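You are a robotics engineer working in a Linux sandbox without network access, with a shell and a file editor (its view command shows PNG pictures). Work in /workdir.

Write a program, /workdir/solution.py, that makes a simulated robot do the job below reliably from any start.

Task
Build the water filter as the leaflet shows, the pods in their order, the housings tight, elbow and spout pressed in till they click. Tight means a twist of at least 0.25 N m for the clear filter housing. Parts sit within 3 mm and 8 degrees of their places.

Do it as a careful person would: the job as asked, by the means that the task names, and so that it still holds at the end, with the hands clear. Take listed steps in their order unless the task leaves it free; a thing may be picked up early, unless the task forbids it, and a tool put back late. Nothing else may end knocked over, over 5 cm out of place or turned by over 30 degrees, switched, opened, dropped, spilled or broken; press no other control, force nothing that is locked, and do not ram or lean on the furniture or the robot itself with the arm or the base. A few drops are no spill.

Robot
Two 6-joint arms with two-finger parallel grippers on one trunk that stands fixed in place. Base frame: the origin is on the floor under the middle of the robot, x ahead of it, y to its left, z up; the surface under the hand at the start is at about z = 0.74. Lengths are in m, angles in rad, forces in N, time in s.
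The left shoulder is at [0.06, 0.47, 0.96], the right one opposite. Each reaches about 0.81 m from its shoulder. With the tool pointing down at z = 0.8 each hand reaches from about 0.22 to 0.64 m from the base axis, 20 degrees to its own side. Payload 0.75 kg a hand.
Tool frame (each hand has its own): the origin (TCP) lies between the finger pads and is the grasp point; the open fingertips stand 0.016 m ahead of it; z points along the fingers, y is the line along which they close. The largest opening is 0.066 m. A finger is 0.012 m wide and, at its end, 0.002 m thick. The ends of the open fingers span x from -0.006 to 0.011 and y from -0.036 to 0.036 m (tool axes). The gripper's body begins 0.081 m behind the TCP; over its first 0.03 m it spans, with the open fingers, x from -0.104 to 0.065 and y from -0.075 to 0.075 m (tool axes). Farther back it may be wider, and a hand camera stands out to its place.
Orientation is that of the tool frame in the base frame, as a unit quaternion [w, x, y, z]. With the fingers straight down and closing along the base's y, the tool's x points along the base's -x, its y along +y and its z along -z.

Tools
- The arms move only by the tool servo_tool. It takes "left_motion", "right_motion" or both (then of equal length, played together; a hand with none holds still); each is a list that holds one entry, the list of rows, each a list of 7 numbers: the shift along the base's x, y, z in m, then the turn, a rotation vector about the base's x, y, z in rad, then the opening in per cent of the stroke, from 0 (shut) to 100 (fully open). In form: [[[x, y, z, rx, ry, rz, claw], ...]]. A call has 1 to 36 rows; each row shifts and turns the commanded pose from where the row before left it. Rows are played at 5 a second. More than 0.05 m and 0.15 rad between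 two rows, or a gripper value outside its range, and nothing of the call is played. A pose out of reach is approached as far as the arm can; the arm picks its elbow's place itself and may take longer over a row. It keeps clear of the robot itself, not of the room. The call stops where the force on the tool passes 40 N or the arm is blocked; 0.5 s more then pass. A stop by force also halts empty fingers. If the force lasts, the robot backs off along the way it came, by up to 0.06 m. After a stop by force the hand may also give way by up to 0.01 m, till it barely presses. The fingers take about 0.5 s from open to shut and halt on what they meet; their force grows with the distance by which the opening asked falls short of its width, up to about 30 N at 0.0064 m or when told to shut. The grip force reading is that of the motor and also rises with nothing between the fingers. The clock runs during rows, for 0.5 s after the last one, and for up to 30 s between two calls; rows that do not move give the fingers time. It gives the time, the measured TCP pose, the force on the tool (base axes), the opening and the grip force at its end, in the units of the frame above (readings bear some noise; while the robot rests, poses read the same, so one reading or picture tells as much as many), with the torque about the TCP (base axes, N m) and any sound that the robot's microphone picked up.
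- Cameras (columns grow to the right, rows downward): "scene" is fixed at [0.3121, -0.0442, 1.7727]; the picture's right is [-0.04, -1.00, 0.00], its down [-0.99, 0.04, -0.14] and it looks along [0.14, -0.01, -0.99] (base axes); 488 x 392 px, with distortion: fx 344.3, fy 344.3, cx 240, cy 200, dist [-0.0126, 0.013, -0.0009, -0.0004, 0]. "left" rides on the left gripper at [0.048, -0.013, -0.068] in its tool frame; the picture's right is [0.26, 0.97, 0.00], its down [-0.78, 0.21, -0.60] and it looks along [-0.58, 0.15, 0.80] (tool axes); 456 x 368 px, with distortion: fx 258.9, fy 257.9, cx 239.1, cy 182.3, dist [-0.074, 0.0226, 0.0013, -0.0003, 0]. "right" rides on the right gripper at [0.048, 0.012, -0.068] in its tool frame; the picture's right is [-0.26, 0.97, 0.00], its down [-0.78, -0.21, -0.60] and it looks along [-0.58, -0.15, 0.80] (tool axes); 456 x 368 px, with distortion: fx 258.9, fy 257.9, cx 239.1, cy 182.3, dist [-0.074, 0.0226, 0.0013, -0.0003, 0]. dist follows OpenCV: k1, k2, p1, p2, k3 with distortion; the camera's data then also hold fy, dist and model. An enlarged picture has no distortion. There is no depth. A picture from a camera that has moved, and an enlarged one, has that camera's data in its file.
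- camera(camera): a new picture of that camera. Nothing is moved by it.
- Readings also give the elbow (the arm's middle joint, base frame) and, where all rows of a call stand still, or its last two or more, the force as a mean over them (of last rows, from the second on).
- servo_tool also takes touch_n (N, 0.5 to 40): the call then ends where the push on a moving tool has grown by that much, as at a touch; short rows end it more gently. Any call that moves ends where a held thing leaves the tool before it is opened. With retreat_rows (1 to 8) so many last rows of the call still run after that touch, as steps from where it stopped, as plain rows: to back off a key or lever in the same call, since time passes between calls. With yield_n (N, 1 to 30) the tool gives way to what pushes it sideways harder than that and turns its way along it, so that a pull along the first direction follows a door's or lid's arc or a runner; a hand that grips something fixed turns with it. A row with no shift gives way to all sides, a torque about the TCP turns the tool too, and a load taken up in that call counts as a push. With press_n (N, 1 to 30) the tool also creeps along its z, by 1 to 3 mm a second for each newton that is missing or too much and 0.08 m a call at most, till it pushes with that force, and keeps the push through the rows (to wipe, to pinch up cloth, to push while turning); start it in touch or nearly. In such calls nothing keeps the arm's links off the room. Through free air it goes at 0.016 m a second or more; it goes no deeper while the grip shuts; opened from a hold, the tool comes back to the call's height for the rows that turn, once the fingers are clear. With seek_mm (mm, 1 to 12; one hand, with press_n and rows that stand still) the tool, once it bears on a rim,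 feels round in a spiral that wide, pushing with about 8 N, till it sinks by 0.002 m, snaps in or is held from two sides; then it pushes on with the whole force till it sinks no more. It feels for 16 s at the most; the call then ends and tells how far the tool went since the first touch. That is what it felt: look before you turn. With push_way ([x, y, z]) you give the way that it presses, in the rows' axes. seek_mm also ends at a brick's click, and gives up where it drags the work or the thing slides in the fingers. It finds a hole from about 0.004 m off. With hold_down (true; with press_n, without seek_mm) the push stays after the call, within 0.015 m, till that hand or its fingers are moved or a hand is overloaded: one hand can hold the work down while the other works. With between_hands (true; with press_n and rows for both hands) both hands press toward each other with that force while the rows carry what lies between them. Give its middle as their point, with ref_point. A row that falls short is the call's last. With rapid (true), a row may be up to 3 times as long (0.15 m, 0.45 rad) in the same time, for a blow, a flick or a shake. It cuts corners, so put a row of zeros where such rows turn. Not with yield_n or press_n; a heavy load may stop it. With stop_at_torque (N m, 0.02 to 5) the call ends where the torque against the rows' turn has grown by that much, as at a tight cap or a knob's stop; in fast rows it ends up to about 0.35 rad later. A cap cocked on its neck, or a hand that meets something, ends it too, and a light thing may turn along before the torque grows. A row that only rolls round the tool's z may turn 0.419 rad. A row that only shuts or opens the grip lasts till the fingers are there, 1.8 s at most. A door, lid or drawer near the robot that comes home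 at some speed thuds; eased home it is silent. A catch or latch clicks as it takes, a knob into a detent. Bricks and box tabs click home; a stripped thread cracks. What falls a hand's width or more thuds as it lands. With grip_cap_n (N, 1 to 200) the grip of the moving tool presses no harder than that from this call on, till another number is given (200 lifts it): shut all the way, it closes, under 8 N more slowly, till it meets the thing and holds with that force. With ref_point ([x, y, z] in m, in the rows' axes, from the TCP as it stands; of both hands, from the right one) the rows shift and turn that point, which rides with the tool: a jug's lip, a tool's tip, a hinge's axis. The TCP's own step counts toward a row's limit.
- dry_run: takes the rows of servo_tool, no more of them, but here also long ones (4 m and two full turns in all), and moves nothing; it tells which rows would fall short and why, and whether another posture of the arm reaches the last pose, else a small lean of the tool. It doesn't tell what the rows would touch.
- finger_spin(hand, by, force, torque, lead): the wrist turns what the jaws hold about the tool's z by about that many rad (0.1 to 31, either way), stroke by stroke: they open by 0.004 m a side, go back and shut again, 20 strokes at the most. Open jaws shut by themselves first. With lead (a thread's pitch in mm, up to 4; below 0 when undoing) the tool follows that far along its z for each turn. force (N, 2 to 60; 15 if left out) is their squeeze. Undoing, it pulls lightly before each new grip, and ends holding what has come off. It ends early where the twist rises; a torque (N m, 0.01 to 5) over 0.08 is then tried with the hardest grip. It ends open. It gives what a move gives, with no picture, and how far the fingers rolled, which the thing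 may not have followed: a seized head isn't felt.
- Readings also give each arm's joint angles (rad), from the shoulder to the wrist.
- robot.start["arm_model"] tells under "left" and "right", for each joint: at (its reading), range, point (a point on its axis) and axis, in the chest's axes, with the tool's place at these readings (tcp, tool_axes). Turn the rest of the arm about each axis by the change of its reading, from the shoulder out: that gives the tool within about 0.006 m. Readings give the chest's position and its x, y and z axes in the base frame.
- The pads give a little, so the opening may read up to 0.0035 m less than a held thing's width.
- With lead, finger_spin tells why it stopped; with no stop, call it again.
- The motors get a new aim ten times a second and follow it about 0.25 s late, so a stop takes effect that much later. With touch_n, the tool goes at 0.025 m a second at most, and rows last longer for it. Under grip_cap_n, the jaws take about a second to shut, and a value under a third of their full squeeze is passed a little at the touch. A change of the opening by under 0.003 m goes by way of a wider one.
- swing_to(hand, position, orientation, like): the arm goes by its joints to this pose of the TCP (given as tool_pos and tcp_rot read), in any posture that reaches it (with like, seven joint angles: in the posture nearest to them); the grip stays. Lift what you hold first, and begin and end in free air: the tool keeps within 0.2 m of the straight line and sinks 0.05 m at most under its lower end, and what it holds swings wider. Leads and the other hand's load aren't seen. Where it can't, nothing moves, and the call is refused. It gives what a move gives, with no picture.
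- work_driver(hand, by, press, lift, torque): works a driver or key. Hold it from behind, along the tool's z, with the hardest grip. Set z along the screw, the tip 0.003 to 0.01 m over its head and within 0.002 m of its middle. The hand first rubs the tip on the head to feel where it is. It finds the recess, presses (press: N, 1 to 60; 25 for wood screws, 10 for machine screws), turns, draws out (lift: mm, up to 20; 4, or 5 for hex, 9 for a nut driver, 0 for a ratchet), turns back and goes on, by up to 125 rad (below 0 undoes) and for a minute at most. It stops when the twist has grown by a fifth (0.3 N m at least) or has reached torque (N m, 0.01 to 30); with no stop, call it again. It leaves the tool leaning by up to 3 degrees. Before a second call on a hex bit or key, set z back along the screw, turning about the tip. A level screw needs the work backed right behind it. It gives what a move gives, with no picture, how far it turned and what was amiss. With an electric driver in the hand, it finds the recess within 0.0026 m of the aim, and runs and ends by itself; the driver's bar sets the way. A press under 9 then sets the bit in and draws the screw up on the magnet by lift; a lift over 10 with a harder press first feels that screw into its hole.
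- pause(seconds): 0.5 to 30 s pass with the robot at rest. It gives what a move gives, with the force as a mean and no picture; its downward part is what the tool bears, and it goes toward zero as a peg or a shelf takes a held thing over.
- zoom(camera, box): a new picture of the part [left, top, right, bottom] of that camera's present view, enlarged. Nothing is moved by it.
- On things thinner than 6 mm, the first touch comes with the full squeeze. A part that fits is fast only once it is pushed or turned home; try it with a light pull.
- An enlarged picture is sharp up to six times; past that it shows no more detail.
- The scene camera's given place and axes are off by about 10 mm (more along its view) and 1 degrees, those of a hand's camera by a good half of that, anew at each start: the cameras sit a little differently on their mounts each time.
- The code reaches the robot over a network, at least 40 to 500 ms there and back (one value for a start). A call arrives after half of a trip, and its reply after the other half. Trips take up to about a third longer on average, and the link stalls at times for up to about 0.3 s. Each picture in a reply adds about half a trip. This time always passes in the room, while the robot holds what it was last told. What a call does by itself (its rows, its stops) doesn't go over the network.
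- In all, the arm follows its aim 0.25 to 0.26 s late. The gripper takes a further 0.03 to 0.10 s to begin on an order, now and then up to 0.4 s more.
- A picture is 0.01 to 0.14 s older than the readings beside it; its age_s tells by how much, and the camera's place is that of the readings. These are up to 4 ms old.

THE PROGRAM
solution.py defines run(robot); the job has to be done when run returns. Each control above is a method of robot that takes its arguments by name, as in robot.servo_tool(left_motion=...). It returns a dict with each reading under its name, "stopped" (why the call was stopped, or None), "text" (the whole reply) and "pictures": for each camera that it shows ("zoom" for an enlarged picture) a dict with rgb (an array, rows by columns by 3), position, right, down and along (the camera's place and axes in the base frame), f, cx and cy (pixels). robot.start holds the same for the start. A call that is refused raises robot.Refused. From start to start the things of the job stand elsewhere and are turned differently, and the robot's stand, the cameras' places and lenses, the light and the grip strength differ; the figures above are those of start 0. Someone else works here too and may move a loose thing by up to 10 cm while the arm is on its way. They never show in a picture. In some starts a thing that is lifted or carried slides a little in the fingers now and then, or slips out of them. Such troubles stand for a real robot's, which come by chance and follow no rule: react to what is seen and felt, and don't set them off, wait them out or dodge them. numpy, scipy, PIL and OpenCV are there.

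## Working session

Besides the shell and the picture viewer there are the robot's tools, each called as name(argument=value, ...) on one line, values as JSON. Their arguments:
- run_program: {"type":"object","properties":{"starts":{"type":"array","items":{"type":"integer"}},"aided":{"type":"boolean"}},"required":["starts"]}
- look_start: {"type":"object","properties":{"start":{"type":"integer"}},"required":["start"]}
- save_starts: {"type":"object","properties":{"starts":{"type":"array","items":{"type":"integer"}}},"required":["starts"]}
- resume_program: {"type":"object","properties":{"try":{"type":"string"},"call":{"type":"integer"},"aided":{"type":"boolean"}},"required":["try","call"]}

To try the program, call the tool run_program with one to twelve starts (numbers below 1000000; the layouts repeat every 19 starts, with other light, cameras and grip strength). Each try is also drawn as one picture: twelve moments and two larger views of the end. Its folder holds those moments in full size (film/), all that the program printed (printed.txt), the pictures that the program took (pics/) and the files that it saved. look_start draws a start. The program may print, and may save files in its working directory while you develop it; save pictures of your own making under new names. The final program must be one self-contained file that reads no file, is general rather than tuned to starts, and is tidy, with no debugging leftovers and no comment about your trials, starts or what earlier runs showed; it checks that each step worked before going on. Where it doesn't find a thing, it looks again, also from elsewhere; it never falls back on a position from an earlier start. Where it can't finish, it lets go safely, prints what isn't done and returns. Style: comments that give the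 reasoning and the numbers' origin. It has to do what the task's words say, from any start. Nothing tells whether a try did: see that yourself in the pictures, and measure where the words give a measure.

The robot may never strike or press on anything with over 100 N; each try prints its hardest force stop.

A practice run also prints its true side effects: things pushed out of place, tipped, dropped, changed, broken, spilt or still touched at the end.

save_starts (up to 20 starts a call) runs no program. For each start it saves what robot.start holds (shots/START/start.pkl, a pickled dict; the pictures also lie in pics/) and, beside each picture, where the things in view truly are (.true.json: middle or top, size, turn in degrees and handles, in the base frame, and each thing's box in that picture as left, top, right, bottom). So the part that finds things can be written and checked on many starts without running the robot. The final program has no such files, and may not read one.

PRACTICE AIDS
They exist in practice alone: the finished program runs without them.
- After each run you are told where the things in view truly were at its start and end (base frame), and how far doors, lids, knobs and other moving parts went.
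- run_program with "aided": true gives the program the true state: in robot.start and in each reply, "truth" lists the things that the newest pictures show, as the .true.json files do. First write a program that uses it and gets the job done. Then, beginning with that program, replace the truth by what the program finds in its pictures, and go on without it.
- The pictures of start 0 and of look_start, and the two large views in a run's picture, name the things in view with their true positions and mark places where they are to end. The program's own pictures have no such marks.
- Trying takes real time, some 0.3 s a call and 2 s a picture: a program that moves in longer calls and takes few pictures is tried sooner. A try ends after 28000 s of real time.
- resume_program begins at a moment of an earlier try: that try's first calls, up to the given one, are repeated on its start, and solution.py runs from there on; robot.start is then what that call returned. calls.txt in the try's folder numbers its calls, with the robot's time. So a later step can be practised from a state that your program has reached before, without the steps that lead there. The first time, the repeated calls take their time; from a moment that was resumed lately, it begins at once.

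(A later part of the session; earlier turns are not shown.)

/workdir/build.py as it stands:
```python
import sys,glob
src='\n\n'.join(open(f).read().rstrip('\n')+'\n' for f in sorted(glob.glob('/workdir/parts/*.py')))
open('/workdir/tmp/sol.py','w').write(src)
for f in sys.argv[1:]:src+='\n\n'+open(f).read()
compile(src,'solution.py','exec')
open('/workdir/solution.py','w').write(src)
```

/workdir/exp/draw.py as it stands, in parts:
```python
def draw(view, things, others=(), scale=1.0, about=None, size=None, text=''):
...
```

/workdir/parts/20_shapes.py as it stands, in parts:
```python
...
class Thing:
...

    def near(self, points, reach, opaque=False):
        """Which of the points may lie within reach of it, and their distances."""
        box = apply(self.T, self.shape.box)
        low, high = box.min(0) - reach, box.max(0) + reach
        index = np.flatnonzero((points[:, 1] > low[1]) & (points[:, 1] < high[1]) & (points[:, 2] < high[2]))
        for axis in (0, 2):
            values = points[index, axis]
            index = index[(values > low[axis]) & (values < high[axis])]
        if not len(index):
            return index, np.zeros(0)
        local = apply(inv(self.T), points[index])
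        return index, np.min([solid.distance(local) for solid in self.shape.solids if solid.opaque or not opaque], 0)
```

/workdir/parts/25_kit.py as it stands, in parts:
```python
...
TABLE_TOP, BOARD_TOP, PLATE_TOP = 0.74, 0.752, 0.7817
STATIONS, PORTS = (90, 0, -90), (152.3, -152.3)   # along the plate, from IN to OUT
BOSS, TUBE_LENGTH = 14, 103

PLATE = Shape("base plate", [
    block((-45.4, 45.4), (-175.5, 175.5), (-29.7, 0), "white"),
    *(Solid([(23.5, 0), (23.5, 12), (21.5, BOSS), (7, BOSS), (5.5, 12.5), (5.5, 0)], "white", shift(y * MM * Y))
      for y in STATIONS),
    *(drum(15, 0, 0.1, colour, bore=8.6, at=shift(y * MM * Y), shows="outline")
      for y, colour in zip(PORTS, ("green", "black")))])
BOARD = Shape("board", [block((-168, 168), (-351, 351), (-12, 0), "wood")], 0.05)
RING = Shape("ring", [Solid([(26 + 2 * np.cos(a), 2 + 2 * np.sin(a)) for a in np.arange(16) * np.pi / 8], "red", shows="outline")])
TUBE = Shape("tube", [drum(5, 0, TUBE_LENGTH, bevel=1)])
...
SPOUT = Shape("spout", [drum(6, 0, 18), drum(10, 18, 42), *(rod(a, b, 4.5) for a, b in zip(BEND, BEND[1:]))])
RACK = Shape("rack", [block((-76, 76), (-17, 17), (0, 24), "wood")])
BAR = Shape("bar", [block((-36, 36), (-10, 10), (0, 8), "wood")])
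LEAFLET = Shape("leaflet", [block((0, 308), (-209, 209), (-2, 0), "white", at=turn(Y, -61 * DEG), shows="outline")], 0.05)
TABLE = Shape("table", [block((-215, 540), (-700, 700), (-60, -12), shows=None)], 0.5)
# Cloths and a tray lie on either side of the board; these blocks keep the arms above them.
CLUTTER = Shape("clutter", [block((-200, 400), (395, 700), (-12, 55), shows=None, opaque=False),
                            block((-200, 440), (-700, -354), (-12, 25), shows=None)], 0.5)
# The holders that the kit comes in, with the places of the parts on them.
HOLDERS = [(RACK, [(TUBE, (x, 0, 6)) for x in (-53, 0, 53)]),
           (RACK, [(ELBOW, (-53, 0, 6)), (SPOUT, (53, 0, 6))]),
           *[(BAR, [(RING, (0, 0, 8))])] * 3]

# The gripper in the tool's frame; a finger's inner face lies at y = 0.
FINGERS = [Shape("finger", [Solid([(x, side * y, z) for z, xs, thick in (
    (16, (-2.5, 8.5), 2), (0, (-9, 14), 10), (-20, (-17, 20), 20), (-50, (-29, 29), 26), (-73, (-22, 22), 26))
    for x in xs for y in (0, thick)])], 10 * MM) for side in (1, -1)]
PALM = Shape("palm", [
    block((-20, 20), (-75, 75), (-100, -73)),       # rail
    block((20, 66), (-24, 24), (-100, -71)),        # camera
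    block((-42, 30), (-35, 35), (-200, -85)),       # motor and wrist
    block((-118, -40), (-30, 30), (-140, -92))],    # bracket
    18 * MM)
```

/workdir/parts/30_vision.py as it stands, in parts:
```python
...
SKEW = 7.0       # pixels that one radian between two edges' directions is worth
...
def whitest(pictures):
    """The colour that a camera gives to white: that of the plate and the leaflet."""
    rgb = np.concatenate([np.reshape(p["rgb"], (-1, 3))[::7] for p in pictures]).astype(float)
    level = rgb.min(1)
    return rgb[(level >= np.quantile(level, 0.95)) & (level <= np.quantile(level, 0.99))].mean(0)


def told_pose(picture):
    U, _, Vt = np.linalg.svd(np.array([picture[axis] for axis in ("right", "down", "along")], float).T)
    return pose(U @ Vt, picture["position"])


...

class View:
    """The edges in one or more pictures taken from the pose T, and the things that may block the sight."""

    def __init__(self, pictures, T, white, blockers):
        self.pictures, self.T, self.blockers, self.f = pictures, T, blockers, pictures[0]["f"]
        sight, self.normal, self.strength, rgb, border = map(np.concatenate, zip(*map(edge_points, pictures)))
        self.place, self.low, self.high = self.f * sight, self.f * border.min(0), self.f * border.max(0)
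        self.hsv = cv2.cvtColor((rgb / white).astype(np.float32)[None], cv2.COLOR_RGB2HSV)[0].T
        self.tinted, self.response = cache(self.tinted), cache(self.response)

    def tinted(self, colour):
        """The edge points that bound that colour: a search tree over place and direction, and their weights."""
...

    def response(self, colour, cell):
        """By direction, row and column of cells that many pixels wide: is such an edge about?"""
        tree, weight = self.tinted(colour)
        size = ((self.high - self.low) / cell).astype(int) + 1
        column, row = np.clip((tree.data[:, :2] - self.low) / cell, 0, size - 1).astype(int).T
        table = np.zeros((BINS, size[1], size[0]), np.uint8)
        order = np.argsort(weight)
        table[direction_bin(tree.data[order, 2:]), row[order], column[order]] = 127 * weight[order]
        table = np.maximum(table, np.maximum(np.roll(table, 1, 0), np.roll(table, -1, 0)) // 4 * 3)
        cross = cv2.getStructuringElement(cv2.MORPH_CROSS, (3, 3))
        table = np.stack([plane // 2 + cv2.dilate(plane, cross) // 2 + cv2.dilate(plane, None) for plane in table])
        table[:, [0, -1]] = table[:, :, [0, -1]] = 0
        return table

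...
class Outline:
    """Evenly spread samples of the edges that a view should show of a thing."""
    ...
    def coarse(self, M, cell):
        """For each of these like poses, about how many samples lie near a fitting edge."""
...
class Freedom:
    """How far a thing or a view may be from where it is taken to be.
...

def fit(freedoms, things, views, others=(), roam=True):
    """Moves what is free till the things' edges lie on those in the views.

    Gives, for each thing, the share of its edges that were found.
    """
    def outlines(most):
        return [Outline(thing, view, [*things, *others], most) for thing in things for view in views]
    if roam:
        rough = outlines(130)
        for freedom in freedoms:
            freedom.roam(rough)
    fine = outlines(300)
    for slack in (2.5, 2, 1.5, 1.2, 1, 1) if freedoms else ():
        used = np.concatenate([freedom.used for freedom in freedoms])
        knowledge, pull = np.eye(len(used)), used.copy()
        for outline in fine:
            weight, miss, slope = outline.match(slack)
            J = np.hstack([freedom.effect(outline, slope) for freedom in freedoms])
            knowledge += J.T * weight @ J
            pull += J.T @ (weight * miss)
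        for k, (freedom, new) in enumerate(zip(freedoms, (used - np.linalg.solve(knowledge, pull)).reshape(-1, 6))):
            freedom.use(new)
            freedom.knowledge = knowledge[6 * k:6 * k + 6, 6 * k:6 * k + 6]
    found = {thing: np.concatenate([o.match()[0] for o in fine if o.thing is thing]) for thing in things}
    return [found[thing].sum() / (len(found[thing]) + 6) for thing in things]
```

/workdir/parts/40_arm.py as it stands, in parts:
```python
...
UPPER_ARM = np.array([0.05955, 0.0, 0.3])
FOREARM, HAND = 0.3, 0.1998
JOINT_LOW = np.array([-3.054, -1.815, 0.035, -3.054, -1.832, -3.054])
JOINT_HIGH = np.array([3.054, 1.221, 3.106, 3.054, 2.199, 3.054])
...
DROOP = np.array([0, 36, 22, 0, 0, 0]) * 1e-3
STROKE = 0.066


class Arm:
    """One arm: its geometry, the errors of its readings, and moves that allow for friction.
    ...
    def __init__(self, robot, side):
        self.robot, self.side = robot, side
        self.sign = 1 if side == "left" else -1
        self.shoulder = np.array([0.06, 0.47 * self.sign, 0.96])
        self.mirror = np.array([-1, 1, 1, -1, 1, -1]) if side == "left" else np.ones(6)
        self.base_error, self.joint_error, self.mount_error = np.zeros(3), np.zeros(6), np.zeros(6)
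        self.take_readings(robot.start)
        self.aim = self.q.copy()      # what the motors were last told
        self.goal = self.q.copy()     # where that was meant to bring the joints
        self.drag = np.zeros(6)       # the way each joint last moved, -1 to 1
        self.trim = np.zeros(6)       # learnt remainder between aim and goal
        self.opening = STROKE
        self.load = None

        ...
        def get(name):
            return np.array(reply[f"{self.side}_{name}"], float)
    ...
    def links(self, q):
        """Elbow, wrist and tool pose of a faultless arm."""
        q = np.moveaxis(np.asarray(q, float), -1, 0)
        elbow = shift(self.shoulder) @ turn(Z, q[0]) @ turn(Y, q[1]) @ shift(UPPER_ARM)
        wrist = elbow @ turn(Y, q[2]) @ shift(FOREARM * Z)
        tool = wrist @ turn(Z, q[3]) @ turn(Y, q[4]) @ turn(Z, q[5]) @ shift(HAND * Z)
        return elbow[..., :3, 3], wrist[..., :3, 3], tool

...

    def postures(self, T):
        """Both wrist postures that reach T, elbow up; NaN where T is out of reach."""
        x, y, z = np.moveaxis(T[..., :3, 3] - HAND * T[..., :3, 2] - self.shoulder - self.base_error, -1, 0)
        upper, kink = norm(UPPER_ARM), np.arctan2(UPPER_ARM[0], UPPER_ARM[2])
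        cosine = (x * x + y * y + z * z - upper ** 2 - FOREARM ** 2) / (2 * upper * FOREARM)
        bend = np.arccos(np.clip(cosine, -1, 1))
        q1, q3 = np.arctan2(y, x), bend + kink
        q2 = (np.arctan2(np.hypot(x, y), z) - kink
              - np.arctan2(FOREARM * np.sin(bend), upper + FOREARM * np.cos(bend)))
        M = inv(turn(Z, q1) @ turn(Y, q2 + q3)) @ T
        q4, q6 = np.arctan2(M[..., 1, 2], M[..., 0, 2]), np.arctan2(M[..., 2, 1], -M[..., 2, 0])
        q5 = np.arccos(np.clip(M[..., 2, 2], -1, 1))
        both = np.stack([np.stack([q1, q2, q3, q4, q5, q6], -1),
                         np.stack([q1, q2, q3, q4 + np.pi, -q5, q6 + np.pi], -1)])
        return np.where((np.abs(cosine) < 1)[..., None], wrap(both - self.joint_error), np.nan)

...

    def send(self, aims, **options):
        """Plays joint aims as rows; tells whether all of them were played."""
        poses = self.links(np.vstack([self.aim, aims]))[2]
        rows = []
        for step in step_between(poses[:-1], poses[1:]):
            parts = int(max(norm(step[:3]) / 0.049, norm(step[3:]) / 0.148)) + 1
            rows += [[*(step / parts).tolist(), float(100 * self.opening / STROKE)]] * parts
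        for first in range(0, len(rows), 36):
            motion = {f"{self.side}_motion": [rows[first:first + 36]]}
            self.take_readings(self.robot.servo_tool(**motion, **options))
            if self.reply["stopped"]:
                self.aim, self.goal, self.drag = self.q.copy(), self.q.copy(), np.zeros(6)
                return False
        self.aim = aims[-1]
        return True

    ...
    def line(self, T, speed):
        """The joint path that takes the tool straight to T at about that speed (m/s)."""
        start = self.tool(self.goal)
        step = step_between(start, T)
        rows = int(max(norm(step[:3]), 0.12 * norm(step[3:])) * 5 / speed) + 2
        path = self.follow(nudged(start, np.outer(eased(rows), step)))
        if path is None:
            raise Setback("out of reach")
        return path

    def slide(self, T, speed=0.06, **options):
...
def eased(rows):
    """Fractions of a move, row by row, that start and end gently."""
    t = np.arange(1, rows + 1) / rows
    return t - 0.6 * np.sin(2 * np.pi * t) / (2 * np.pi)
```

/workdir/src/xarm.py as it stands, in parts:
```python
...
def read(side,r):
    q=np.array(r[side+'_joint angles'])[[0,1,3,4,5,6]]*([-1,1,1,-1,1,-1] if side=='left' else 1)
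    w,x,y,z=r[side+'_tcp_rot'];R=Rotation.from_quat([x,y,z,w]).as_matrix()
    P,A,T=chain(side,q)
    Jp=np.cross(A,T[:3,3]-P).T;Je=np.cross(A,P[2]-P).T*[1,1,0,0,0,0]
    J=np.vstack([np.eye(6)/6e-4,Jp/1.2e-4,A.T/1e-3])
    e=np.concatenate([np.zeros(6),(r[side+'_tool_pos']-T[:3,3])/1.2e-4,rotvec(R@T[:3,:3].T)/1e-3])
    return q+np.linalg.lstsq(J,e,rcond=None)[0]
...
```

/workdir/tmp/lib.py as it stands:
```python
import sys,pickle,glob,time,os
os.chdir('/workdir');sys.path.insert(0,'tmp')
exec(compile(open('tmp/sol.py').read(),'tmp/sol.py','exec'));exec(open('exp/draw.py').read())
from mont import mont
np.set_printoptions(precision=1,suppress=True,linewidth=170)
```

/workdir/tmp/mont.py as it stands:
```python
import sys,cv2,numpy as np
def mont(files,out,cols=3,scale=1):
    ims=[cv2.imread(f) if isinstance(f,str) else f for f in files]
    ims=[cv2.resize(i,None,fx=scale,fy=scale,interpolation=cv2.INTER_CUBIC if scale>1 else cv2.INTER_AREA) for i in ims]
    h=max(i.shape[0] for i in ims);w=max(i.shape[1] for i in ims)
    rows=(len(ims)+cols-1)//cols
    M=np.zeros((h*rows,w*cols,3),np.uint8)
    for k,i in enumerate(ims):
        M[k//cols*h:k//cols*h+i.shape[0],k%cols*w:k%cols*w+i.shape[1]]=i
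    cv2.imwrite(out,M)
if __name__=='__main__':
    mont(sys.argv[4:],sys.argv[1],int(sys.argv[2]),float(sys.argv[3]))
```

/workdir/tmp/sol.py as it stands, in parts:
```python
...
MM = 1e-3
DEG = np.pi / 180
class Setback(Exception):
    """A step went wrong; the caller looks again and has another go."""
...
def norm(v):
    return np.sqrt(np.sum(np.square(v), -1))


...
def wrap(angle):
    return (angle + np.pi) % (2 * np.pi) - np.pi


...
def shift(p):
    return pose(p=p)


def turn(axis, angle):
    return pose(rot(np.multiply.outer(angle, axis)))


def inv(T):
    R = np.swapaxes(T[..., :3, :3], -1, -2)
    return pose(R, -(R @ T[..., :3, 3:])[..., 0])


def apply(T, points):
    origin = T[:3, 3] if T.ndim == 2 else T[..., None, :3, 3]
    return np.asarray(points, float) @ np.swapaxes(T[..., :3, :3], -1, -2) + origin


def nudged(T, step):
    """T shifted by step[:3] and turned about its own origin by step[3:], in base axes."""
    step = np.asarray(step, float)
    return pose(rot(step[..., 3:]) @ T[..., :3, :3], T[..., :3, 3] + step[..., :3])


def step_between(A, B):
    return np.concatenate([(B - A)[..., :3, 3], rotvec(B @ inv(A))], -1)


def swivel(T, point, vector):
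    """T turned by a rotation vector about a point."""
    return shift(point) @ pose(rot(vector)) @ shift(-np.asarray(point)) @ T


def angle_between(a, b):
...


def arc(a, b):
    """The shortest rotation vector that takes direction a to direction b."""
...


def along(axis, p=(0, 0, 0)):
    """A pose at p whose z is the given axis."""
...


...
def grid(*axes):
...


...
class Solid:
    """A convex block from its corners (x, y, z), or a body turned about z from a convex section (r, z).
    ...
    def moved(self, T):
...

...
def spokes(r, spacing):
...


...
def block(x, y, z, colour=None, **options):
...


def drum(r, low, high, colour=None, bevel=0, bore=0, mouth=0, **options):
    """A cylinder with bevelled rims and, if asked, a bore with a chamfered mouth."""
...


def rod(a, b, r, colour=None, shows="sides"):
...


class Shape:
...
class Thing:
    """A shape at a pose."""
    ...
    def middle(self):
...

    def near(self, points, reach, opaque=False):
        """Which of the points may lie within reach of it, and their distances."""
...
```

```bash
cd /workdir && python - <<'E'
p='parts/25_kit.py';s=open(p).read()
a=s.index('RING = Shape');b=s.index('RACK = Shape')
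parts='''

class Kind(Shape):
    """A kind of part. Its origin is the middle of its foot, and z points up when it is in place.

    rests: the tilts about its x (degrees) at which it lies still on a flat surface.
    grips: (point between the pads, width there, the bearings round z from which it can be had).
    """

    def __init__(self, name, solids, rests, grips, two_ended=False):
        super().__init__(name, solids)
        self.rests, self.grips, self.two_ended = np.array(rests) * DEG, grips, two_ended
        self.length = self.high[2]


ALL_ROUND = range(0, 360, 10)
RING = Kind("ring", [Solid([(26 + 2 * np.cos(a), 2 + 2 * np.sin(a)) for a in np.arange(16) * np.pi / 8],
                           "red", shows="outline")], [0], [((0, 0, 2), 56, ALL_ROUND)], True)
TUBE = Kind("tube", [drum(5, 0, 103, bevel=1)], [90], [((0, 0, 78), 10, ALL_ROUND)], True)
CARTRIDGES = [Kind(f"{colour} cartridge", [drum(19.5, 0, 80, colour, 1, 5.5, 2)], [0, 90],
                   [((0, 0, h), 39, ALL_ROUND) for h in (55, 35)], True) for colour in ("white", "black")]
PODS = [Kind(f"{colour} pod", [drum(19.4, 0, 20, colour, 1, 5.5, 2), drum(19.5, 1, 3), drum(19.5, 17, 19)],
             [0, 90], [((0, 0, 11), 39, ALL_ROUND)], True) for colour in ("orange", "green", "yellow", "purple")]
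CAP = Kind("cap", [drum(18, 0, 3, "blue"), drum(10, 0, 16, "blue", 1)], [0, 122, 180],
           [((0, 0, 11), 20, ALL_ROUND), ((0, 0, 1.5), 36, ALL_ROUND)])
HOUSING = Kind("housing", [drum(29, 0, 14.5, "white", bore=24), drum(27, 14.5, 113, opaque=False, shows="outline")],
               [0, 91, 180], [((0, 0, h), 54, ALL_ROUND) for h in (80, 50)])
ELBOW = Kind("elbow", [drum(6, 0, 18, "green"), drum(10, 18, 43, "green"),
                       rod((0, 0, 33), (-27.5, 0, 33), 8, "green", "all")], [90, -90],
             [((0, 0, 33), 20, [*range(-40, 50, 10), *range(140, 230, 10)]), ((-8.7, 0, 33), 37.5, (90, -90))])
BEND = [(0, 0, 42), *((30 * np.cos(a) - 30, 0, 114 + 30 * np.sin(a)) for a in np.linspace(0, np.pi, 9)), (-60, 0, 108)]
SPOUT = Kind("spout", [drum(6, 0, 18), drum(10, 18, 42), *(rod(a, b, 4.5) for a, b in zip(BEND, BEND[1:]))],
             [90, -90], [((0, 0, 32), 20, ALL_ROUND)])

'''
s=s[:a]+parts+s[b:]
s=s.replace('BOSS, TUBE_LENGTH = 14, 103','BOSS, STEM = 14, 18')
a=s.index('LEAFLET = Shape');b=s.index('TABLE = Shape')
s=s[:a]+'''LEAFLET = Shape("leaflet", [
    block((0, 308), (-209, 209), (-2, 0), "white", at=turn(Y, -61 * DEG), shows="outline"),
    Solid([(x, y, z) for x, z in ((1, -2), (150, 267), (200, -2)) for y in (-208, 208)], shows=None)], 0.05)
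'''+s[b:]
a=s.index('HOLDERS = [');b=s.index('\n# The gripper in')
s=s[:a]+'''HOLDERS = [(RACK, [(TUBE, shift(MM * (x * X + 6 * Z))) for x in (-53, 0, 53)]),
           (RACK, [(ELBOW, shift(MM * (6 * Z - 53 * X))), (SPOUT, shift(MM * (6 * Z + 53 * X)) @ turn(Z, np.pi))]),
           *[(BAR, [(RING, shift(8 * MM * Z))])] * 3]
'''+s[b:]
open(p,'w').write(s)

p='parts/30_vision.py';s=open(p).read()
s=s.replace('''        self.tinted, self.response = cache(self.tinted), cache(self.response)

    def tinted(''','''        self.memo = {}

    def news(self, earlier):
        """This view without the edges that an earlier one from the same place had too."""
        new = copy(self)
        apart = earlier.tinted(0)[0].query(np.c_[self.place * earlier.f / self.f, SKEW * self.normal])[0]
        new.strength, new.memo = self.strength * (apart > 1.6), {}
        return new

    @remembered
    def tinted(''').replace('    def response(','    @remembered\n    def response(')
s=s.replace('''class View:''','''def remembered(method):
    def recall(self, *key):
        if key not in self.memo:
            self.memo[key] = method(self, *key)
        return self.memo[key]
    return recall


class View:''')
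open(p,'w').write(s)

p='parts/40_arm.py';s=open(p).read()
s=s.replace("self.base_error, self.joint_error, self.mount_error = np.zeros(3), np.zeros(6), np.zeros(6)","self.base_error, self.joint_error = np.zeros(3), np.zeros(6)")
a=s.index('    def postures(');b=s.index('    def send(')
s=s[:a]+'''    def joints(self, T):
        """The readings at which the tool is at T, elbow up and wrist bent down; NaN out of reach."""
        x, y, z = np.moveaxis(T[..., :3, 3] - HAND * T[..., :3, 2] - self.shoulder - self.base_error, -1, 0)
        upper, kink = norm(UPPER_ARM), np.arctan2(UPPER_ARM[0], UPPER_ARM[2])
        cosine = (x * x + y * y + z * z - upper ** 2 - FOREARM ** 2) / (2 * upper * FOREARM)
        bend = np.arccos(np.clip(cosine, -1, 1))
        q1, q3 = np.arctan2(y, x), bend + kink
        q2 = (np.arctan2(np.hypot(x, y), z) - kink
              - np.arctan2(FOREARM * np.sin(bend), upper + FOREARM * np.cos(bend)))
        M = inv(turn(Z, q1) @ turn(Y, q2 + q3)) @ T
        q4, q6 = np.arctan2(M[..., 1, 2], M[..., 0, 2]), np.arctan2(M[..., 2, 1], -M[..., 2, 0])
        q = np.stack([q1, q2, q3, q4, np.arccos(np.clip(M[..., 2, 2], -1, 1)), q6], -1)
        return np.where((np.abs(cosine) < 1)[..., None], wrap(q - self.joint_error), np.nan)

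    def follow(self, poses):
        """The joint path through the poses."""
        path = self.joints(np.asarray(poses))
        if not np.all((path > JOINT_LOW) & (path < JOINT_HIGH)) or np.abs(np.diff(path, axis=0)).max(initial=0) > 1:
            raise Setback("out of reach")
        return path

    def bodies(self):
        """The fingers, the palm and the two long links as they stand."""
        elbow, wrist, tool = self.links(self.q + self.joint_error)
        things = [Thing(finger, tool @ shift(side * self.width / 2 * Y)) for finger, side in zip(FINGERS, (1, -1))]
        things += [Thing(PALM, tool), *(Thing(LINK, along(end - elbow, elbow)) for end in (wrist, self.shoulder))]
        return [Thing(thing.shape, shift(self.base_error) @ thing.T) for thing in things]

'''+s[b:]
s=s.replace('''        path = self.follow(nudged(start, np.outer(eased(rows), step)))
        if path is None:
            raise Setback("out of reach")
        return path
''','''        return self.follow(nudged(start, np.outer(eased(rows), step)))

    def tour(self, stops):
        """The joint path that goes straight in joint space from stop to stop, as fast as rows may."""
        legs = []
        for a, b in zip([self.goal, *stops], stops):
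            poses = self.tool(np.linspace(a, b, 5))
            steps = step_between(poses[:-1], poses[1:])
            rows = 1.6 * max(norm(steps[:, :3]).sum() / 0.049, norm(steps[:, 3:]).sum() / 0.148, norm(b - a) / 0.3)
            legs.append(a + np.outer(eased(int(rows) + 2), b - a))
        return np.vstack(legs)
''')
s=s.replace('[-3.054, -1.815, 0.035, -3.054, -1.832, -3.054]','[-3.054, -1.815, 0.3, -3.054, 0.1, -3.054]')
s=s.replace('STROKE = 0.066\n','STROKE = 0.066\nLINK = Shape("link", [drum(40, -30, 320)], 0.04)\n')
open(p,'w').write(s)
E
cat > parts/45_cameras.py <<'E'
# ---------------------------------------------------------------- cameras

class Camera:
    """The scene camera, or with an arm the one on its gripper."""

    def __init__(self, robot, name, arm=None):
        self.robot, self.name, self.arm = robot, name, arm
        self.whole = robot.start["pictures"][name]
        self.white = whitest([self.whole])
        self.mount = inv(arm.links(arm.q)[2]) @ told_pose(self.whole) if arm else told_pose(self.whole)

    def pose(self):
        return self.arm.tool() @ self.mount if self.arm else self.mount

    def snap(self):
        return self.robot.camera(camera=self.name)["pictures"][self.name]

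    def enlarge(self, points, tiles=1):
        """Enlarged pictures, tiles by tiles of them, that together show the points."""
        whole, p = self.whole, apply(inv(self.pose()), points)
        pixels = whole["f"] * p[:, :2] / np.maximum(p[:, 2:], 0.01) + [whole["cx"], whole["cy"]]
        frame = np.array(np.shape(whole["rgb"])[1::-1])
        low = np.clip(pixels.min(0), 0, frame * 5 / 6)      # past six times there is no more detail
        high = np.clip(pixels.max(0), low + frame / 6, frame)
        size = (high - low + 6 * (tiles - 1)) / tiles
        corners = low + (size - 6) * grid(range(tiles), range(tiles))
        return [self.robot.zoom(camera=self.name, box=[int(v) for v in (*corner, *(corner + size))])["pictures"]["zoom"]
                for corner in corners]
E
cat > parts/50_world.py <<'E'
# ---------------------------------------------------------------- what is where

class Part(Thing):
    def __init__(self, kind, T, holder=None):
        super().__init__(kind, T)
        self.holder = holder    # the rack, bar or plate that it sits in, if any
        self.done = False

    @property
    def tilt(self):
        return angle_between(self.T[:3, 2], Z)


def flat(thing, spread, swing):
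    """The freedom of something that can only slide and turn on the table."""
    return Freedom(thing, (spread, spread, 0), (0, 0, swing), shift(thing.middle))


def sweep(shape, view, families, keep=12):
    """The best few poses of each family (one orientation, many places) with their scores, best first."""
    found = []
    for poses in families:
        outline = Outline(Thing(shape, pose(poses[0, :3, :3], poses[:, :3, 3].mean(0))), view, most=70)
        scores = outline.coarse(inv(view.T) @ poses, 4) / (len(outline.edges) + 6)
        for _ in range(keep):
            best = scores.argmax()
            found.append((scores[best], poses[best].copy()))
            scores[np.abs(poses[:, 0, 3] - poses[best, 0, 3]) + np.abs(poses[:, 1, 3] - poses[best, 1, 3]) < 0.03] = 0
    return sorted(found, key=lambda pair: -pair[0])


class World:
    """All that is on the table, as last seen."""

    def __init__(self, robot, arms):
        self.arms, self.camera = arms, Camera(robot, "scene")
        self.fixtures, self.parts, self.missing, self.seen = [], [], [], {}
        self.plate = self.board = self.last_view = None

    def things(self, *but):
        return [thing for thing in self.fixtures + self.parts if thing not in but]

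    def overhead(self, points, tiles):
        blockers = [body for arm in self.arms for body in arm.bodies()]
        return View(self.camera.enlarge(points, tiles), self.camera.pose(), self.camera.white, blockers)

    def area(self, spacing):
        """Spots all over the board and the strip of table round it."""
        return apply(self.board.T, grid(np.arange(-0.216, 0.34, spacing), np.arange(-0.396, 0.4, spacing), [0]))

    def locate(self, shape, view, spots, swing):
        """Finds a level thing that faces the robot to within 0.4 rad."""
        families = (shift(spots) @ turn(Z, yaw) for yaw in np.arange(-0.4, 0.41, swing))
        tried = [Thing(shape, T) for _, T in sweep(shape, view, families, 4)]
        tried = [thing for thing in tried if all(norm(thing.T[:3, 3] - other.T[:3, 3]) > 0.03
                                                 for other in self.fixtures if other.shape in (RACK, BAR))][:8]
        shares = [fit([flat(thing, 4 * MM, swing / 2)], [thing], [view])[0] for thing in tried]
        if max(shares, default=0) < 0.3:
            raise Setback(f"the {shape.name} is not to be seen")
        return tried[int(np.argmax(shares))]

    def take_stock(self):
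        """The first look: the plate fixes the frame, and all else is found round it."""
        reach = grid(np.arange(0.25, 0.8, 0.008), np.arange(-0.45, 0.45, 0.008), [PLATE_TOP])
        view = View([self.camera.snap()], self.camera.pose(), self.camera.white, [])
        plate = self.plate = self.locate(PLATE, view, reach, 0.05)
        board = self.board = self.locate(BOARD, view, reach + (BOARD_TOP - PLATE_TOP) * Z, 0.03)
        view = self.overhead(self.area(0.03), 2)
        # The camera is not quite where it says; the level plate and board, of known size, tell where.
        fit([Freedom(view, 0.012, 0.018), flat(plate, 3 * MM, 0.01), flat(board, 3 * MM, 0.01)],
            [plate, board], [view], roam=False)
        self.camera.mount, self.camera.white = view.T, whitest(view.pictures)
        behind = apply(plate.T, grid(np.arange(0.07, 0.35, 0.005), np.arange(-0.2, 0.2, 0.005), [-0.04]))
        self.fixtures = [plate, board, Thing(TABLE, board.T), Thing(CLUTTER, board.T),
                         self.locate(LEAFLET, view, behind, 0.025)]
        self.parts = []
        for shape, contents in HOLDERS:
            solids = shape.solids + [solid.moved(T) for kind, T in contents for solid in kind.solids]
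            holder = Thing(shape, self.locate(Shape(shape.name, solids), view, self.area(0.006), 0.1).T)
            self.fixtures.append(holder)
            self.parts += [Part(kind, holder.T @ T, holder) for kind, T in contents]
        self.missing = [*PODS, *[CAP] * 3, *CARTRIDGES[::-1], *[HOUSING] * 3]
        self.survey(view)

    def carry_along(self, holder, before):
        """Moves the parts in a holder as the holder has moved."""
        for part in self.parts:
            if part.holder is holder:
                part.T = holder.T @ inv(before) @ part.T

    def survey(self, view=None):
        """Checks from above that all is still where it was, and searches for what is not."""
        view = view or self.overhead(self.area(0.03), 2)
        for thing in self.things():
            if thing.shape in (PLATE, RACK, BAR):
                before = thing.T
                if not self.still_there(thing, view, flat(thing, 2 * MM, 0.015)):
                    fit([flat(thing, 0.04, 0.15)], [thing], [view], self.things())
                self.carry_along(thing, before)
        for part in [part for part in self.parts if not part.done]:
            if not self.still_there(part, view, flat(part, 2 * MM, 0.06)):
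                self.lose(part)
        hints = view.news(self.last_view) if self.last_view and self.missing else view
        for hints in dict.fromkeys([hints, view]):
            for kind in dict.fromkeys(self.missing):
                self.search(kind, view, hints)
        if not self.missing:
            self.last_view = view

    def still_there(self, thing, view, freedom):
        share = fit([freedom], [thing], [view], self.things())[0]
        return share > 0.7 * self.seen.setdefault(thing, share)

    def lose(self, part):
        self.parts.remove(part)
        self.missing.append(part.shape)

    def ground(self, spots):
        """The height of the fixtures at each spot."""
        levels = np.arange(TABLE_TOP, PLATE_TOP + 0.02, 2 * MM)
        points = (spots[:, None] * (1 - Z) + (levels[:, None] - MM) * Z).reshape(-1, 3)
        solid = (gaps(points, self.fixtures) < 0).reshape(len(spots), -1)
        return np.where(solid, levels, TABLE_TOP).max(1)

    def search(self, kind, view, hints):
        """Looks everywhere for the missing parts of a kind: standing, lying or propped on something."""
        spots = self.area(0.006)
        spots[:, 2] = self.ground(spots)
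        spots = spots[gaps(spots + 0.012 * Z, self.things()) > 3 * MM]
        yaws = np.linspace(0, 2 * np.pi, 24 if kind.length > 0.04 else 8, endpoint=False)
        turns = [turn(Z, yaw) @ turn(X, tilt) for tilt in (*kind.rests, 30 * DEG, 52 * DEG)
                 for yaw in (yaws if abs(np.sin(tilt)) > 0.01 else [0])]
        wanted, tried, found = self.missing.count(kind), [], []
        ranked = sweep(kind, hints, (shift(spots) @ resting(kind, R) for R in turns), 2 + wanted)
        for score, T in ranked:
            part = Part(kind, T)
            alike = [other for other in tried if norm(part.middle - other.middle) < 0.02]
            if score < 0.6 * ranked[0][0] or len(tried) >= 12 * wanted or len(alike) > 3:
                continue
            if any(T[:3, 2] @ other.T[:3, 2] > 0.9 for other in alike) or self.sunk(part) > 9 * MM:
                continue
            tried.append(Part(kind, T))
            found.append((self.weigh(part, view, hints), part))
        for share, part in sorted(found, key=lambda pair: -pair[0]):
            apart = all(norm(part.middle - other.middle) > 0.02 for other in self.parts)
            if kind in self.missing and share > 0.42 and apart and self.sunk(part) < 5 * MM:
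                if kind.two_ended and part.T[:3, 2] @ (Z + 0.2 * X) < 0:
                    part.T = swivel(part.T, part.middle, np.pi * part.T[:3, 0])
                self.missing.remove(kind)
                self.parts.append(part)

    def sunk(self, part):
        """How deep the part would stick in other things."""
        return -gaps(apply(part.T, part.shape.surface), self.things(part)).min()

    def weigh(self, part, view, hints):
        """Refines a guess at a loose part and tells how credible it is."""
        fit([Freedom(part, (3 * MM, 3 * MM, MM), 0.2, shift(part.middle))], [part], [view], self.things())
        guess, outcomes = part.T, []
        # From above, a small tilt is hard to tell from none: try it lying flat, then as it seems.
        for level in (True, False):
            part.T = guess
            if level:
                ups = turn(X, part.shape.rests)[:, 2, :3]
                if part.shape not in (ELBOW, SPOUT):
                    ups = ups @ turn(Z, np.arctan2(guess[2, 0], guess[2, 1]))[:3, :3]
                tip = min((arc(guess[:3, :3] @ up, Z) for up in ups), key=norm)
                if norm(tip) > 0.4:
                    continue
                part.T = swivel(guess, part.middle, tip)
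            self.let_down(part, view, level)
            freedom = flat(part, MM, 0.05) if level else Freedom(part, MM, 0.1, shift(part.middle))
            fit([freedom], [part], [view], self.things(), roam=False)
            share = np.mean([fit([], [part], [v], self.things(), roam=False)[0] for v in {view, hints}])
            outcomes.append((share + 0.04 * level - 0.2 * (not self.steady(part)), part.T))
        share, part.T = max(outcomes, key=lambda pair: pair[0])
        return share

    def let_down(self, part, view, level):
        """One picture leaves the distance open: slides the part along the sight line till it rests."""
        sight = part.middle - view.T[:3, 3]
        sight, surface = sight / sight[2], apply(part.T, part.shape.surface)
        rise = self.ground(part.middle[None])[0] - surface[:, 2].min()
        if not level:
            rises = TABLE_TOP - surface[:, 2].min() + np.arange(0, 0.07, MM)
            points = (surface + rises[:, None, None] * sight).reshape(-1, 3)
            rise = rises[np.argmax(gaps(points, self.fixtures).reshape(len(rises), -1).min(1) > -2.5 * MM)]
        part.T = shift(rise * sight) @ part.T

    def steady(self, part):
        """Whether it is borne on all sides of its middle, without sticking in anything."""
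        surface = apply(part.T, part.shape.surface)
        gap = gaps(surface, self.things(part))
        spread = (surface[gap < 4 * MM] - part.middle) @ spokes(1, 0.5).T
        return gap.min() > -4 * MM and spread.max(0, initial=-1).min() > -5 * MM


def gaps(points, things, reach=0.01):
    """Each point's distance from the nearest of the things, up to reach."""
    gap = np.full(len(points), reach)
    for thing in things:
        index, distance = thing.near(points, reach)
        gap[index] = np.minimum(gap[index], distance)
    return gap


def resting(kind, R):
    """The pose with orientation R whose middle is over the origin and whose lowest point is level with it."""
    return shift(-apply(R, kind.middle) * (1 - Z) - apply(R, kind.surface)[:, 2].min() * Z) @ R
E
cat > tmp/t6.py <<'E'
exec(open('/workdir/tmp/lib.py').read())
def load(st):
    o=pickle.load(open(glob.glob(f'runs/0[12][09]_start{st}/out.pkl')[-1],'rb'))
    class R:
        start=o['start'];k=-1
        def camera(camera):return {'pictures':{'scene':o['full'][0]}}
        def zoom(**k):R.k+=1;return {'pictures':{'zoom':o['tiles'][R.k%4][0]}}
    A=[Arm(R,h) for h in('left','right')];cams=[Camera(R,a.side,a) for a in A]
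    for a,p in zip(A,o['park']):a.q=p[1]
    W=World(R,A);t0=time.time();W.take_stock();W.time=time.time()-t0
    G=shift(np.round((o['C']-[.548,-.03,0])/.05)*.05*[1,1,0]+[.54807,-.0301,.7817])
    truth=list({(t['name'],*t['centre']):t for L in [x[-1] for x in o['tiles']+o['cal']] for t in L}.values())
    return o,W,cams,G@inv(W.plate.T),truth
if __name__=='__main__':
  ims=[]
  for st in map(int,sys.argv[1:]):
    o,W,cams,M,truth=load(st);E=[];odd=[]
    for p in W.parts:
        L=[x for x in truth if all(w in x['name'] for w in p.shape.name.split())];m=apply(M,p.middle)
        if not L:continue
        x=min(L,key=lambda x:norm(m-x['centre']));e=(m-x['centre'])*1e3
        if norm(e)<3.5 and abs(p.tilt/DEG-x['tilt'])<5 and W.seen.get(p,1)>.5:E.append(e)
        elif p.shape is not HOUSING or norm(e)<50:odd.append((p.shape.name,e.round().tolist(),round(p.tilt/DEG),x['tilt']))
    t0=time.time();W.survey()
    print(st,'%.1fs %.1fs'%(W.time,time.time()-t0),'missing',[k.name for k in W.missing],'rms',np.sqrt(np.mean(np.square(E),0)),odd,[(t.shape.name,round(float(s),2)) for t,s in W.seen.items() if s<.55])
    ims.append(draw(W.last_view,W.things(),scale=640,about=W.plate.T[:3,3]-.04*X,size=.76,text=str(st)))
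  mont(ims,'tmp/a.png',3)
E
python build.py && python tmp/t6.py 0 2 3 12
```

```text
0 18.1s 0.7s missing [] rms [0.3 0.7 0.3] [('green pod', [-0.0, -2.0, 0.0], 6, 0), ('yellow pod', [0.0, -2.0, 2.0], 13, 0), ('purple pod', [-1.0, -2.0, 2.0], 13, 0), ('cap', [-2.0, -1.0, 0.0], 180, 0)] []
2 17.1s 0.8s missing [] rms [0.8 1.  0.4] [('orange pod', [-2.0, -1.0, 2.0], 17, 26), ('purple pod', [-0.0, -1.0, 1.0], 10, 0), ('housing', [-11.0, -2.0, 2.0], 13, 0)] [('spout', 0.53)]
3 18.5s 0.9s missing [] rms [1.  1.  0.3] [('orange pod', [-0.0, 1.0, 3.0], 17, 0), ('purple pod', [0.0, 1.0, 4.0], 22, 0), ('housing', [-15.0, -30.0, 5.0], 33, 0)] []
12 19.4s 0.8s missing [] rms [1.2 1.5 0.4] [('orange pod', [-3.0, -2.0, -1.0], 31, 36), ('green pod', [-1.0, 1.0, -1.0], 6, 0), ('yellow pod', [1.0, -1.0, 2.0], 13, 0), ('purple pod', [0.0, 0.0, 2.0], 13, 0)] []
```

```bash
cd /workdir && cat >> parts/45_cameras.py <<'E'

    def calibrate(self, shots, landmarks, others):
        """Finds the errors of the arm's readings from pictures of known things.

        shots holds (joint readings, picture, what blocked the view). The errors are a
        shift of the arm's base, an offset of each joint and the camera's seat on the gripper.
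        """
        arm, told = self.arm, self.mount
        self.white = whitest([picture for _, picture, _ in shots])
        views = [View([picture], None, self.white, blockers) for _, picture, blockers in shots]
        readings = np.array([q for q, _, _ in shots])
        likely = np.array([15, 15, 20, 25, 6, 6, 40, 40, 40, 5, 5, 5, 7, 7, 7]) * 1e-3

        def poses(errors):
            arm.base_error, arm.joint_error, seat = np.split(errors * likely, [3, 9])
            self.mount = told @ nudged(np.eye(4), seat)
            return arm.tool(readings) @ self.mount

        def misfit(errors):
            return np.r_[errors, (weights @ step_between(seen, poses(errors))[..., None]).ravel()]
        errors = np.zeros(15)
        for shifts, turns in ((0.01, 0.045), (0.003, 0.01), (0.002, 0.005)):
            freedoms, weights = [], []
            for view, T in zip(views, poses(errors)):
                view.T = T
                freedoms.append(Freedom(view, shifts, turns))
                if turns > 0.005:
                    fit(freedoms[-1:], landmarks, [view], others)
            if turns <= 0.005:
                fit(freedoms + [flat(thing, 2 * MM, 0.005) for thing in landmarks[1:]], landmarks, views, others, roam=False)
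            for freedom in freedoms:
                # Play in the joints leaves about 0.5 mm and 1.5 mrad that no offset explains.
                doubt = np.linalg.inv(freedom.knowledge) * np.outer(freedom.spread, freedom.spread)
                weights.append(np.linalg.inv(np.linalg.cholesky(doubt + np.diag(np.repeat([0.5e-3, 1.5e-3], 3) ** 2))))
            seen, weights = np.array([view.T for view in views]), np.array(weights)
            solution = least_squares(misfit, errors, loss="soft_l1", f_scale=2)
            errors = solution.x
        return np.median(np.abs(solution.fun[15:]))
E
python - <<'E'
p='/workdir/parts/50_world.py';s=open(p).read()
a=s.index('def flat(');b=s.index('def sweep(')
fl=s[a:b];s=s[:a]+s[b:]
s=s.replace('''        self.arms, self.camera = arms, Camera(robot, "scene")
''','''        self.arms, self.camera = arms, Camera(robot, "scene")
        self.eyes = {arm: Camera(robot, arm.side, arm) for arm in arms}
''')
a=s.index('    def overhead(');b=s.index('    def area(')
s=s[:a]+'''    def blockers(self, camera):
        """What of the robot may be in a camera's way: of its own arm, only the fingers."""
        return [body for arm in self.arms for body in arm.bodies()[:2 if arm is camera.arm else None]]

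    def view(self, camera, points=None, tiles=1):
        pictures = [camera.snap()] if points is None else camera.enlarge(points, tiles)
        return View(pictures, camera.pose(), camera.white, self.blockers(camera))

'''+s[b:]
s=s.replace('self.overhead(self.area(0.03), 2)','self.view(self.camera, self.area(0.03), 2)').replace('View([self.camera.snap()], self.camera.pose(), self.camera.white, [])','self.view(self.camera)')
s=s.replace('''*[HOUSING] * 3]
        self.survey(view)
''','''*[HOUSING] * 3]

    def landmarks(self):
        return [thing for thing in self.things() if thing.shape in (PLATE, BOARD, RING, RACK, BAR)]
''').replace('def survey(self, view=None)','def survey(self)').replace('view = view or self.view','view = self.view')
a=s.index('        hints = view.news');b=s.index('        if not self.missing:')
s=s[:a]+'''        if self.missing:
            views = [view] + [self.view(eye, self.area(0.03), 2) for eye in self.eyes.values()]
            for side_view in views[1:]:
                fit([Freedom(side_view, 2 * MM, 0.005)], self.landmarks(), [side_view], self.things())
            # What has fallen or been moved shows as new edges, so those are searched first.
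            for hints in [view.news(self.last_view), view] if self.last_view else [view]:
                for kind in dict.fromkeys(self.missing):
                    self.search(kind, views, hints)
'''+s[b:]
s=s.replace('def search(self, kind, view, hints)','def search(self, kind, views, hints)').replace('self.weigh(part, view, hints)','self.weigh(part, views)')
a=s.index('    def weigh(');b=s.index('\n\ndef gaps(')
s=s[:a]+'''    def weigh(self, part, views):
        """Refines a guess at a loose part and tells how credible it is."""
        things = self.things()
        if fit([Freedom(part, (3 * MM, 3 * MM, MM), 0.15, shift(part.middle))], [part], views[:1], things)[0] < 0.3:
            return 0
        share = fit([Freedom(part, (2 * MM, 2 * MM, 6 * MM), 0.15, shift(part.middle))], [part], views, things)[0]
        outcomes = [(share - 0.2 * (not self.propped(part)), part.T)]
        ups = turn(X, part.shape.rests)[:, 2, :3]
        if part.shape not in (ELBOW, SPOUT):
            ups = ups @ turn(Z, np.arctan2(part.T[2, 0], part.T[2, 1]))[:3, :3]
        tip = min((arc(part.T[:3, :3] @ up, Z) for up in ups), key=norm)
        if norm(tip) < 0.3:     # it may well lie flat
            part.T = swivel(part.T, part.middle, tip)
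            part.T = shift((self.ground(part.middle[None])[0] - apply(part.T, part.shape.surface)[:, 2].min()) * Z) @ part.T
            outcomes.append((fit([flat(part, 2 * MM, 0.05)], [part], views, things)[0] + 0.05, part.T))
        share, part.T = max(outcomes, key=lambda pair: pair[0])
        return share

    def propped(self, part):
        """Whether it touches something well above its lowest point."""
        surface = apply(part.T, part.shape.surface)
        return gaps(surface[surface[:, 2] > surface[:, 2].min() + 7 * MM], self.things(part)).min(initial=1) < 4 * MM
'''+s[b:]
open(p,'w').write(s)
p='/workdir/parts/30_vision.py';s=open(p).read()
s=s.replace('def fit(freedoms',fl+'def fit(freedoms')
s=s.replace('''        for thing in things:
            index, distance = thing.near(walk, MM, opaque=True)
''','''        for thing, index, distance in nearby(walk, things, MM, opaque=True):
''')
open(p,'w').write(s)
p='/workdir/parts/50_world.py';s=open(p).read()
a=s.index('def gaps(');b=s.index('def resting(');s=s[:a]+s[b:];open(p,'w').write(s)
p='/workdir/parts/20_shapes.py';s=open(p).read()
s=s[:s.index('\n    def near(self')]+'''

def nearby(points, things, reach, opaque=False):
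    """For each thing that some of the points may be within reach of: it, those points' numbers and distances."""
    if not len(points) or not things:
        return
    things, columns = list(things), np.ascontiguousarray(points.T)
    boxes = apply(np.array([thing.T for thing in things]), [thing.shape.box for thing in things])
    lows, highs = boxes.min(1) - reach, boxes.max(1) + reach
    for k in np.flatnonzero(np.all((lows < columns.max(1)) & (highs > columns.min(1)), 1)):
        index = np.flatnonzero(np.all((columns > lows[k, :, None]) & (columns < highs[k, :, None]), 0))
        if len(index):
            local = apply(inv(things[k].T), points[index])
            solids = [solid for solid in things[k].shape.solids if solid.opaque or not opaque]
            yield things[k], index, np.min([solid.distance(local) for solid in solids], 0)


def gaps(points, things, reach=0.01):
    """Each point's distance from the nearest of the things, up to reach."""
    gap = np.full(len(points), reach)
    for _, index, distance in nearby(points, things, reach):
        gap[index] = np.minimum(gap[index], distance)
    return gap
'''
open(p,'w').write(s)
p='/workdir/tmp/t6.py';s=open(p).read()
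s=s.replace("        def zoom(**k):R.k+=1;return {'pictures':{'zoom':o['tiles'][R.k%4][0]}}","        def zoom(**k):R.k+=1;return {'pictures':{'zoom':o['tiles'][R.k%4][0]}}")
s=s.replace(''';cams=[Camera(R,a.side,a) for a in A]
    for a,p in zip(A,o['park']):a.q=p[1]
    W=World(R,A);t0=time.time();W.take_stock();W.time=time.time()-t0
''',''';W=World(R,A);cams=W.eyes
    for a,p in zip(A,o['park']):a.q=p[1];cams[a].enlarge=lambda *x,p=p:[p[2]]
    t0=time.time();W.take_stock();t1=time.time()
    for a,p in zip(A,o['park']):
        S=[]
        for h,q,pic,_ in o['cal']:
            if h==a.side:a.q=q;S.append((q,pic,W.blockers(cams[a])))
        r=cams[a].calibrate(S,W.landmarks(),W.things());a.q=p[1];print('  ',a.side,'%.2f'%r,a.base_error*1e3,a.joint_error*1e3,cams[a].mount[:3,3]*1e3)
    t2=time.time();W.survey();W.time=time.time()-t2;print('  ',t1-t0,t2-t1)
''')
open(p,'w').write(s)
E
python build.py && python tmp/t6.py 0 2 3 12
```

```text
   left 0.39 [14.4 -7.7  2. ] [ 1.5  4.3  2.1 -2.  10.6 15.8] [ 49.3 -17.2 -71.2]
   right 0.67 [ 10.  -10.8  -0.6] [  8.6   3.   -2.9  -7.8 -30.2   3.4] [ 50.5  12.8 -64. ]
   3.843482255935669 6.847560882568359
0 16.0s 0.7s missing [] rms [0.5 0.9 0.4] [] []
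   left 0.59 [  6.8 -10.3   2.1] [-6.7  2.8  8.7  9.5 33.8 66.3] [ 56.2 -20.1 -80.4]
   right 0.64 [ -1.9 -13.4  -2.2] [-0.7  1.9 -4.2 10.6  7.8 -4. ] [ 45.5  12.6 -72.6]
   3.1558165550231934 6.926605939865112
2 15.0s 0.6s missing [] rms [0.7 1.1 0.3] [('housing', [-11.0, -2.0, 1.0], 14, 0)] []
   left 0.43 [-1.9  1.6 -0.2] [ 7.4  1.1  1.2 -5.6 25.3 -9. ] [ 50.6 -18.2 -71.9]
   right 0.59 [-5.3 -5.1 -0.4] [  1.    2.2  -2.6  36.9 -33.2   5.1] [ 48.2  12.3 -69.6]
   3.5619382858276367 5.650723695755005
3 14.3s 0.7s missing [] rms [1.  0.9 0.3] [] []
   left 0.51 [ -5.4 -25.4   0.3] [  5.8   2.2  -5.9 -31.5  -2.9  45.4] [ 49.6 -17.5 -65.3]
   right 0.86 [  0.2 -32.4  -1.8] [ 3.3  4.1 -6.4  0.5 21.7 68.7] [ 46.3  10.7 -66.8]
   3.4337375164031982 7.0755510330200195
12 14.9s 0.7s missing [] rms [1.2 1.4 0.4] [('orange pod', [-2.0, -2.0, -4.0], 31, 36)] []
```

```bash
cd /workdir && cat > tmp/t7.py <<'E'
exec(open('/workdir/tmp/t6.py').read().split("if __name__")[0].replace("W.survey();",""))
ims=[];D=[]
for st in(0,2,3,12):
    o,W,cams,M,truth=load(st)
    for (a,c),p in zip(cams.items(),o['park']):
        pics=[x[2] for x in o['cal'] if x[0]==a.side];pic=dict(pics[0],rgb=np.mean([x['rgb'] for x in pics],0).astype(np.uint8));D.append((a.side,pic,c.mount))
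pickle.dump(D,open('tmp/fing.pkl','wb'))
E
python tmp/t7.py >/dev/null; cat > tmp/t8.py <<'E'
exec(open('/workdir/tmp/lib.py').read())
ims=[]
for side,pic,M in sorted(pickle.load(open('tmp/fing.pkl','rb')),key=lambda d:d[0]):
    v=View([pic],M,np.ones(3)*180,[]);F=[Thing(f,shift(s*.033*Y)) for f,s in zip(FINGERS,(1,-1))]
    ims.append(draw(v,F,scale=1.0))
mont(ims,'tmp/a.png',4)
E
python tmp/t8.py
```

```text
(no output)
```

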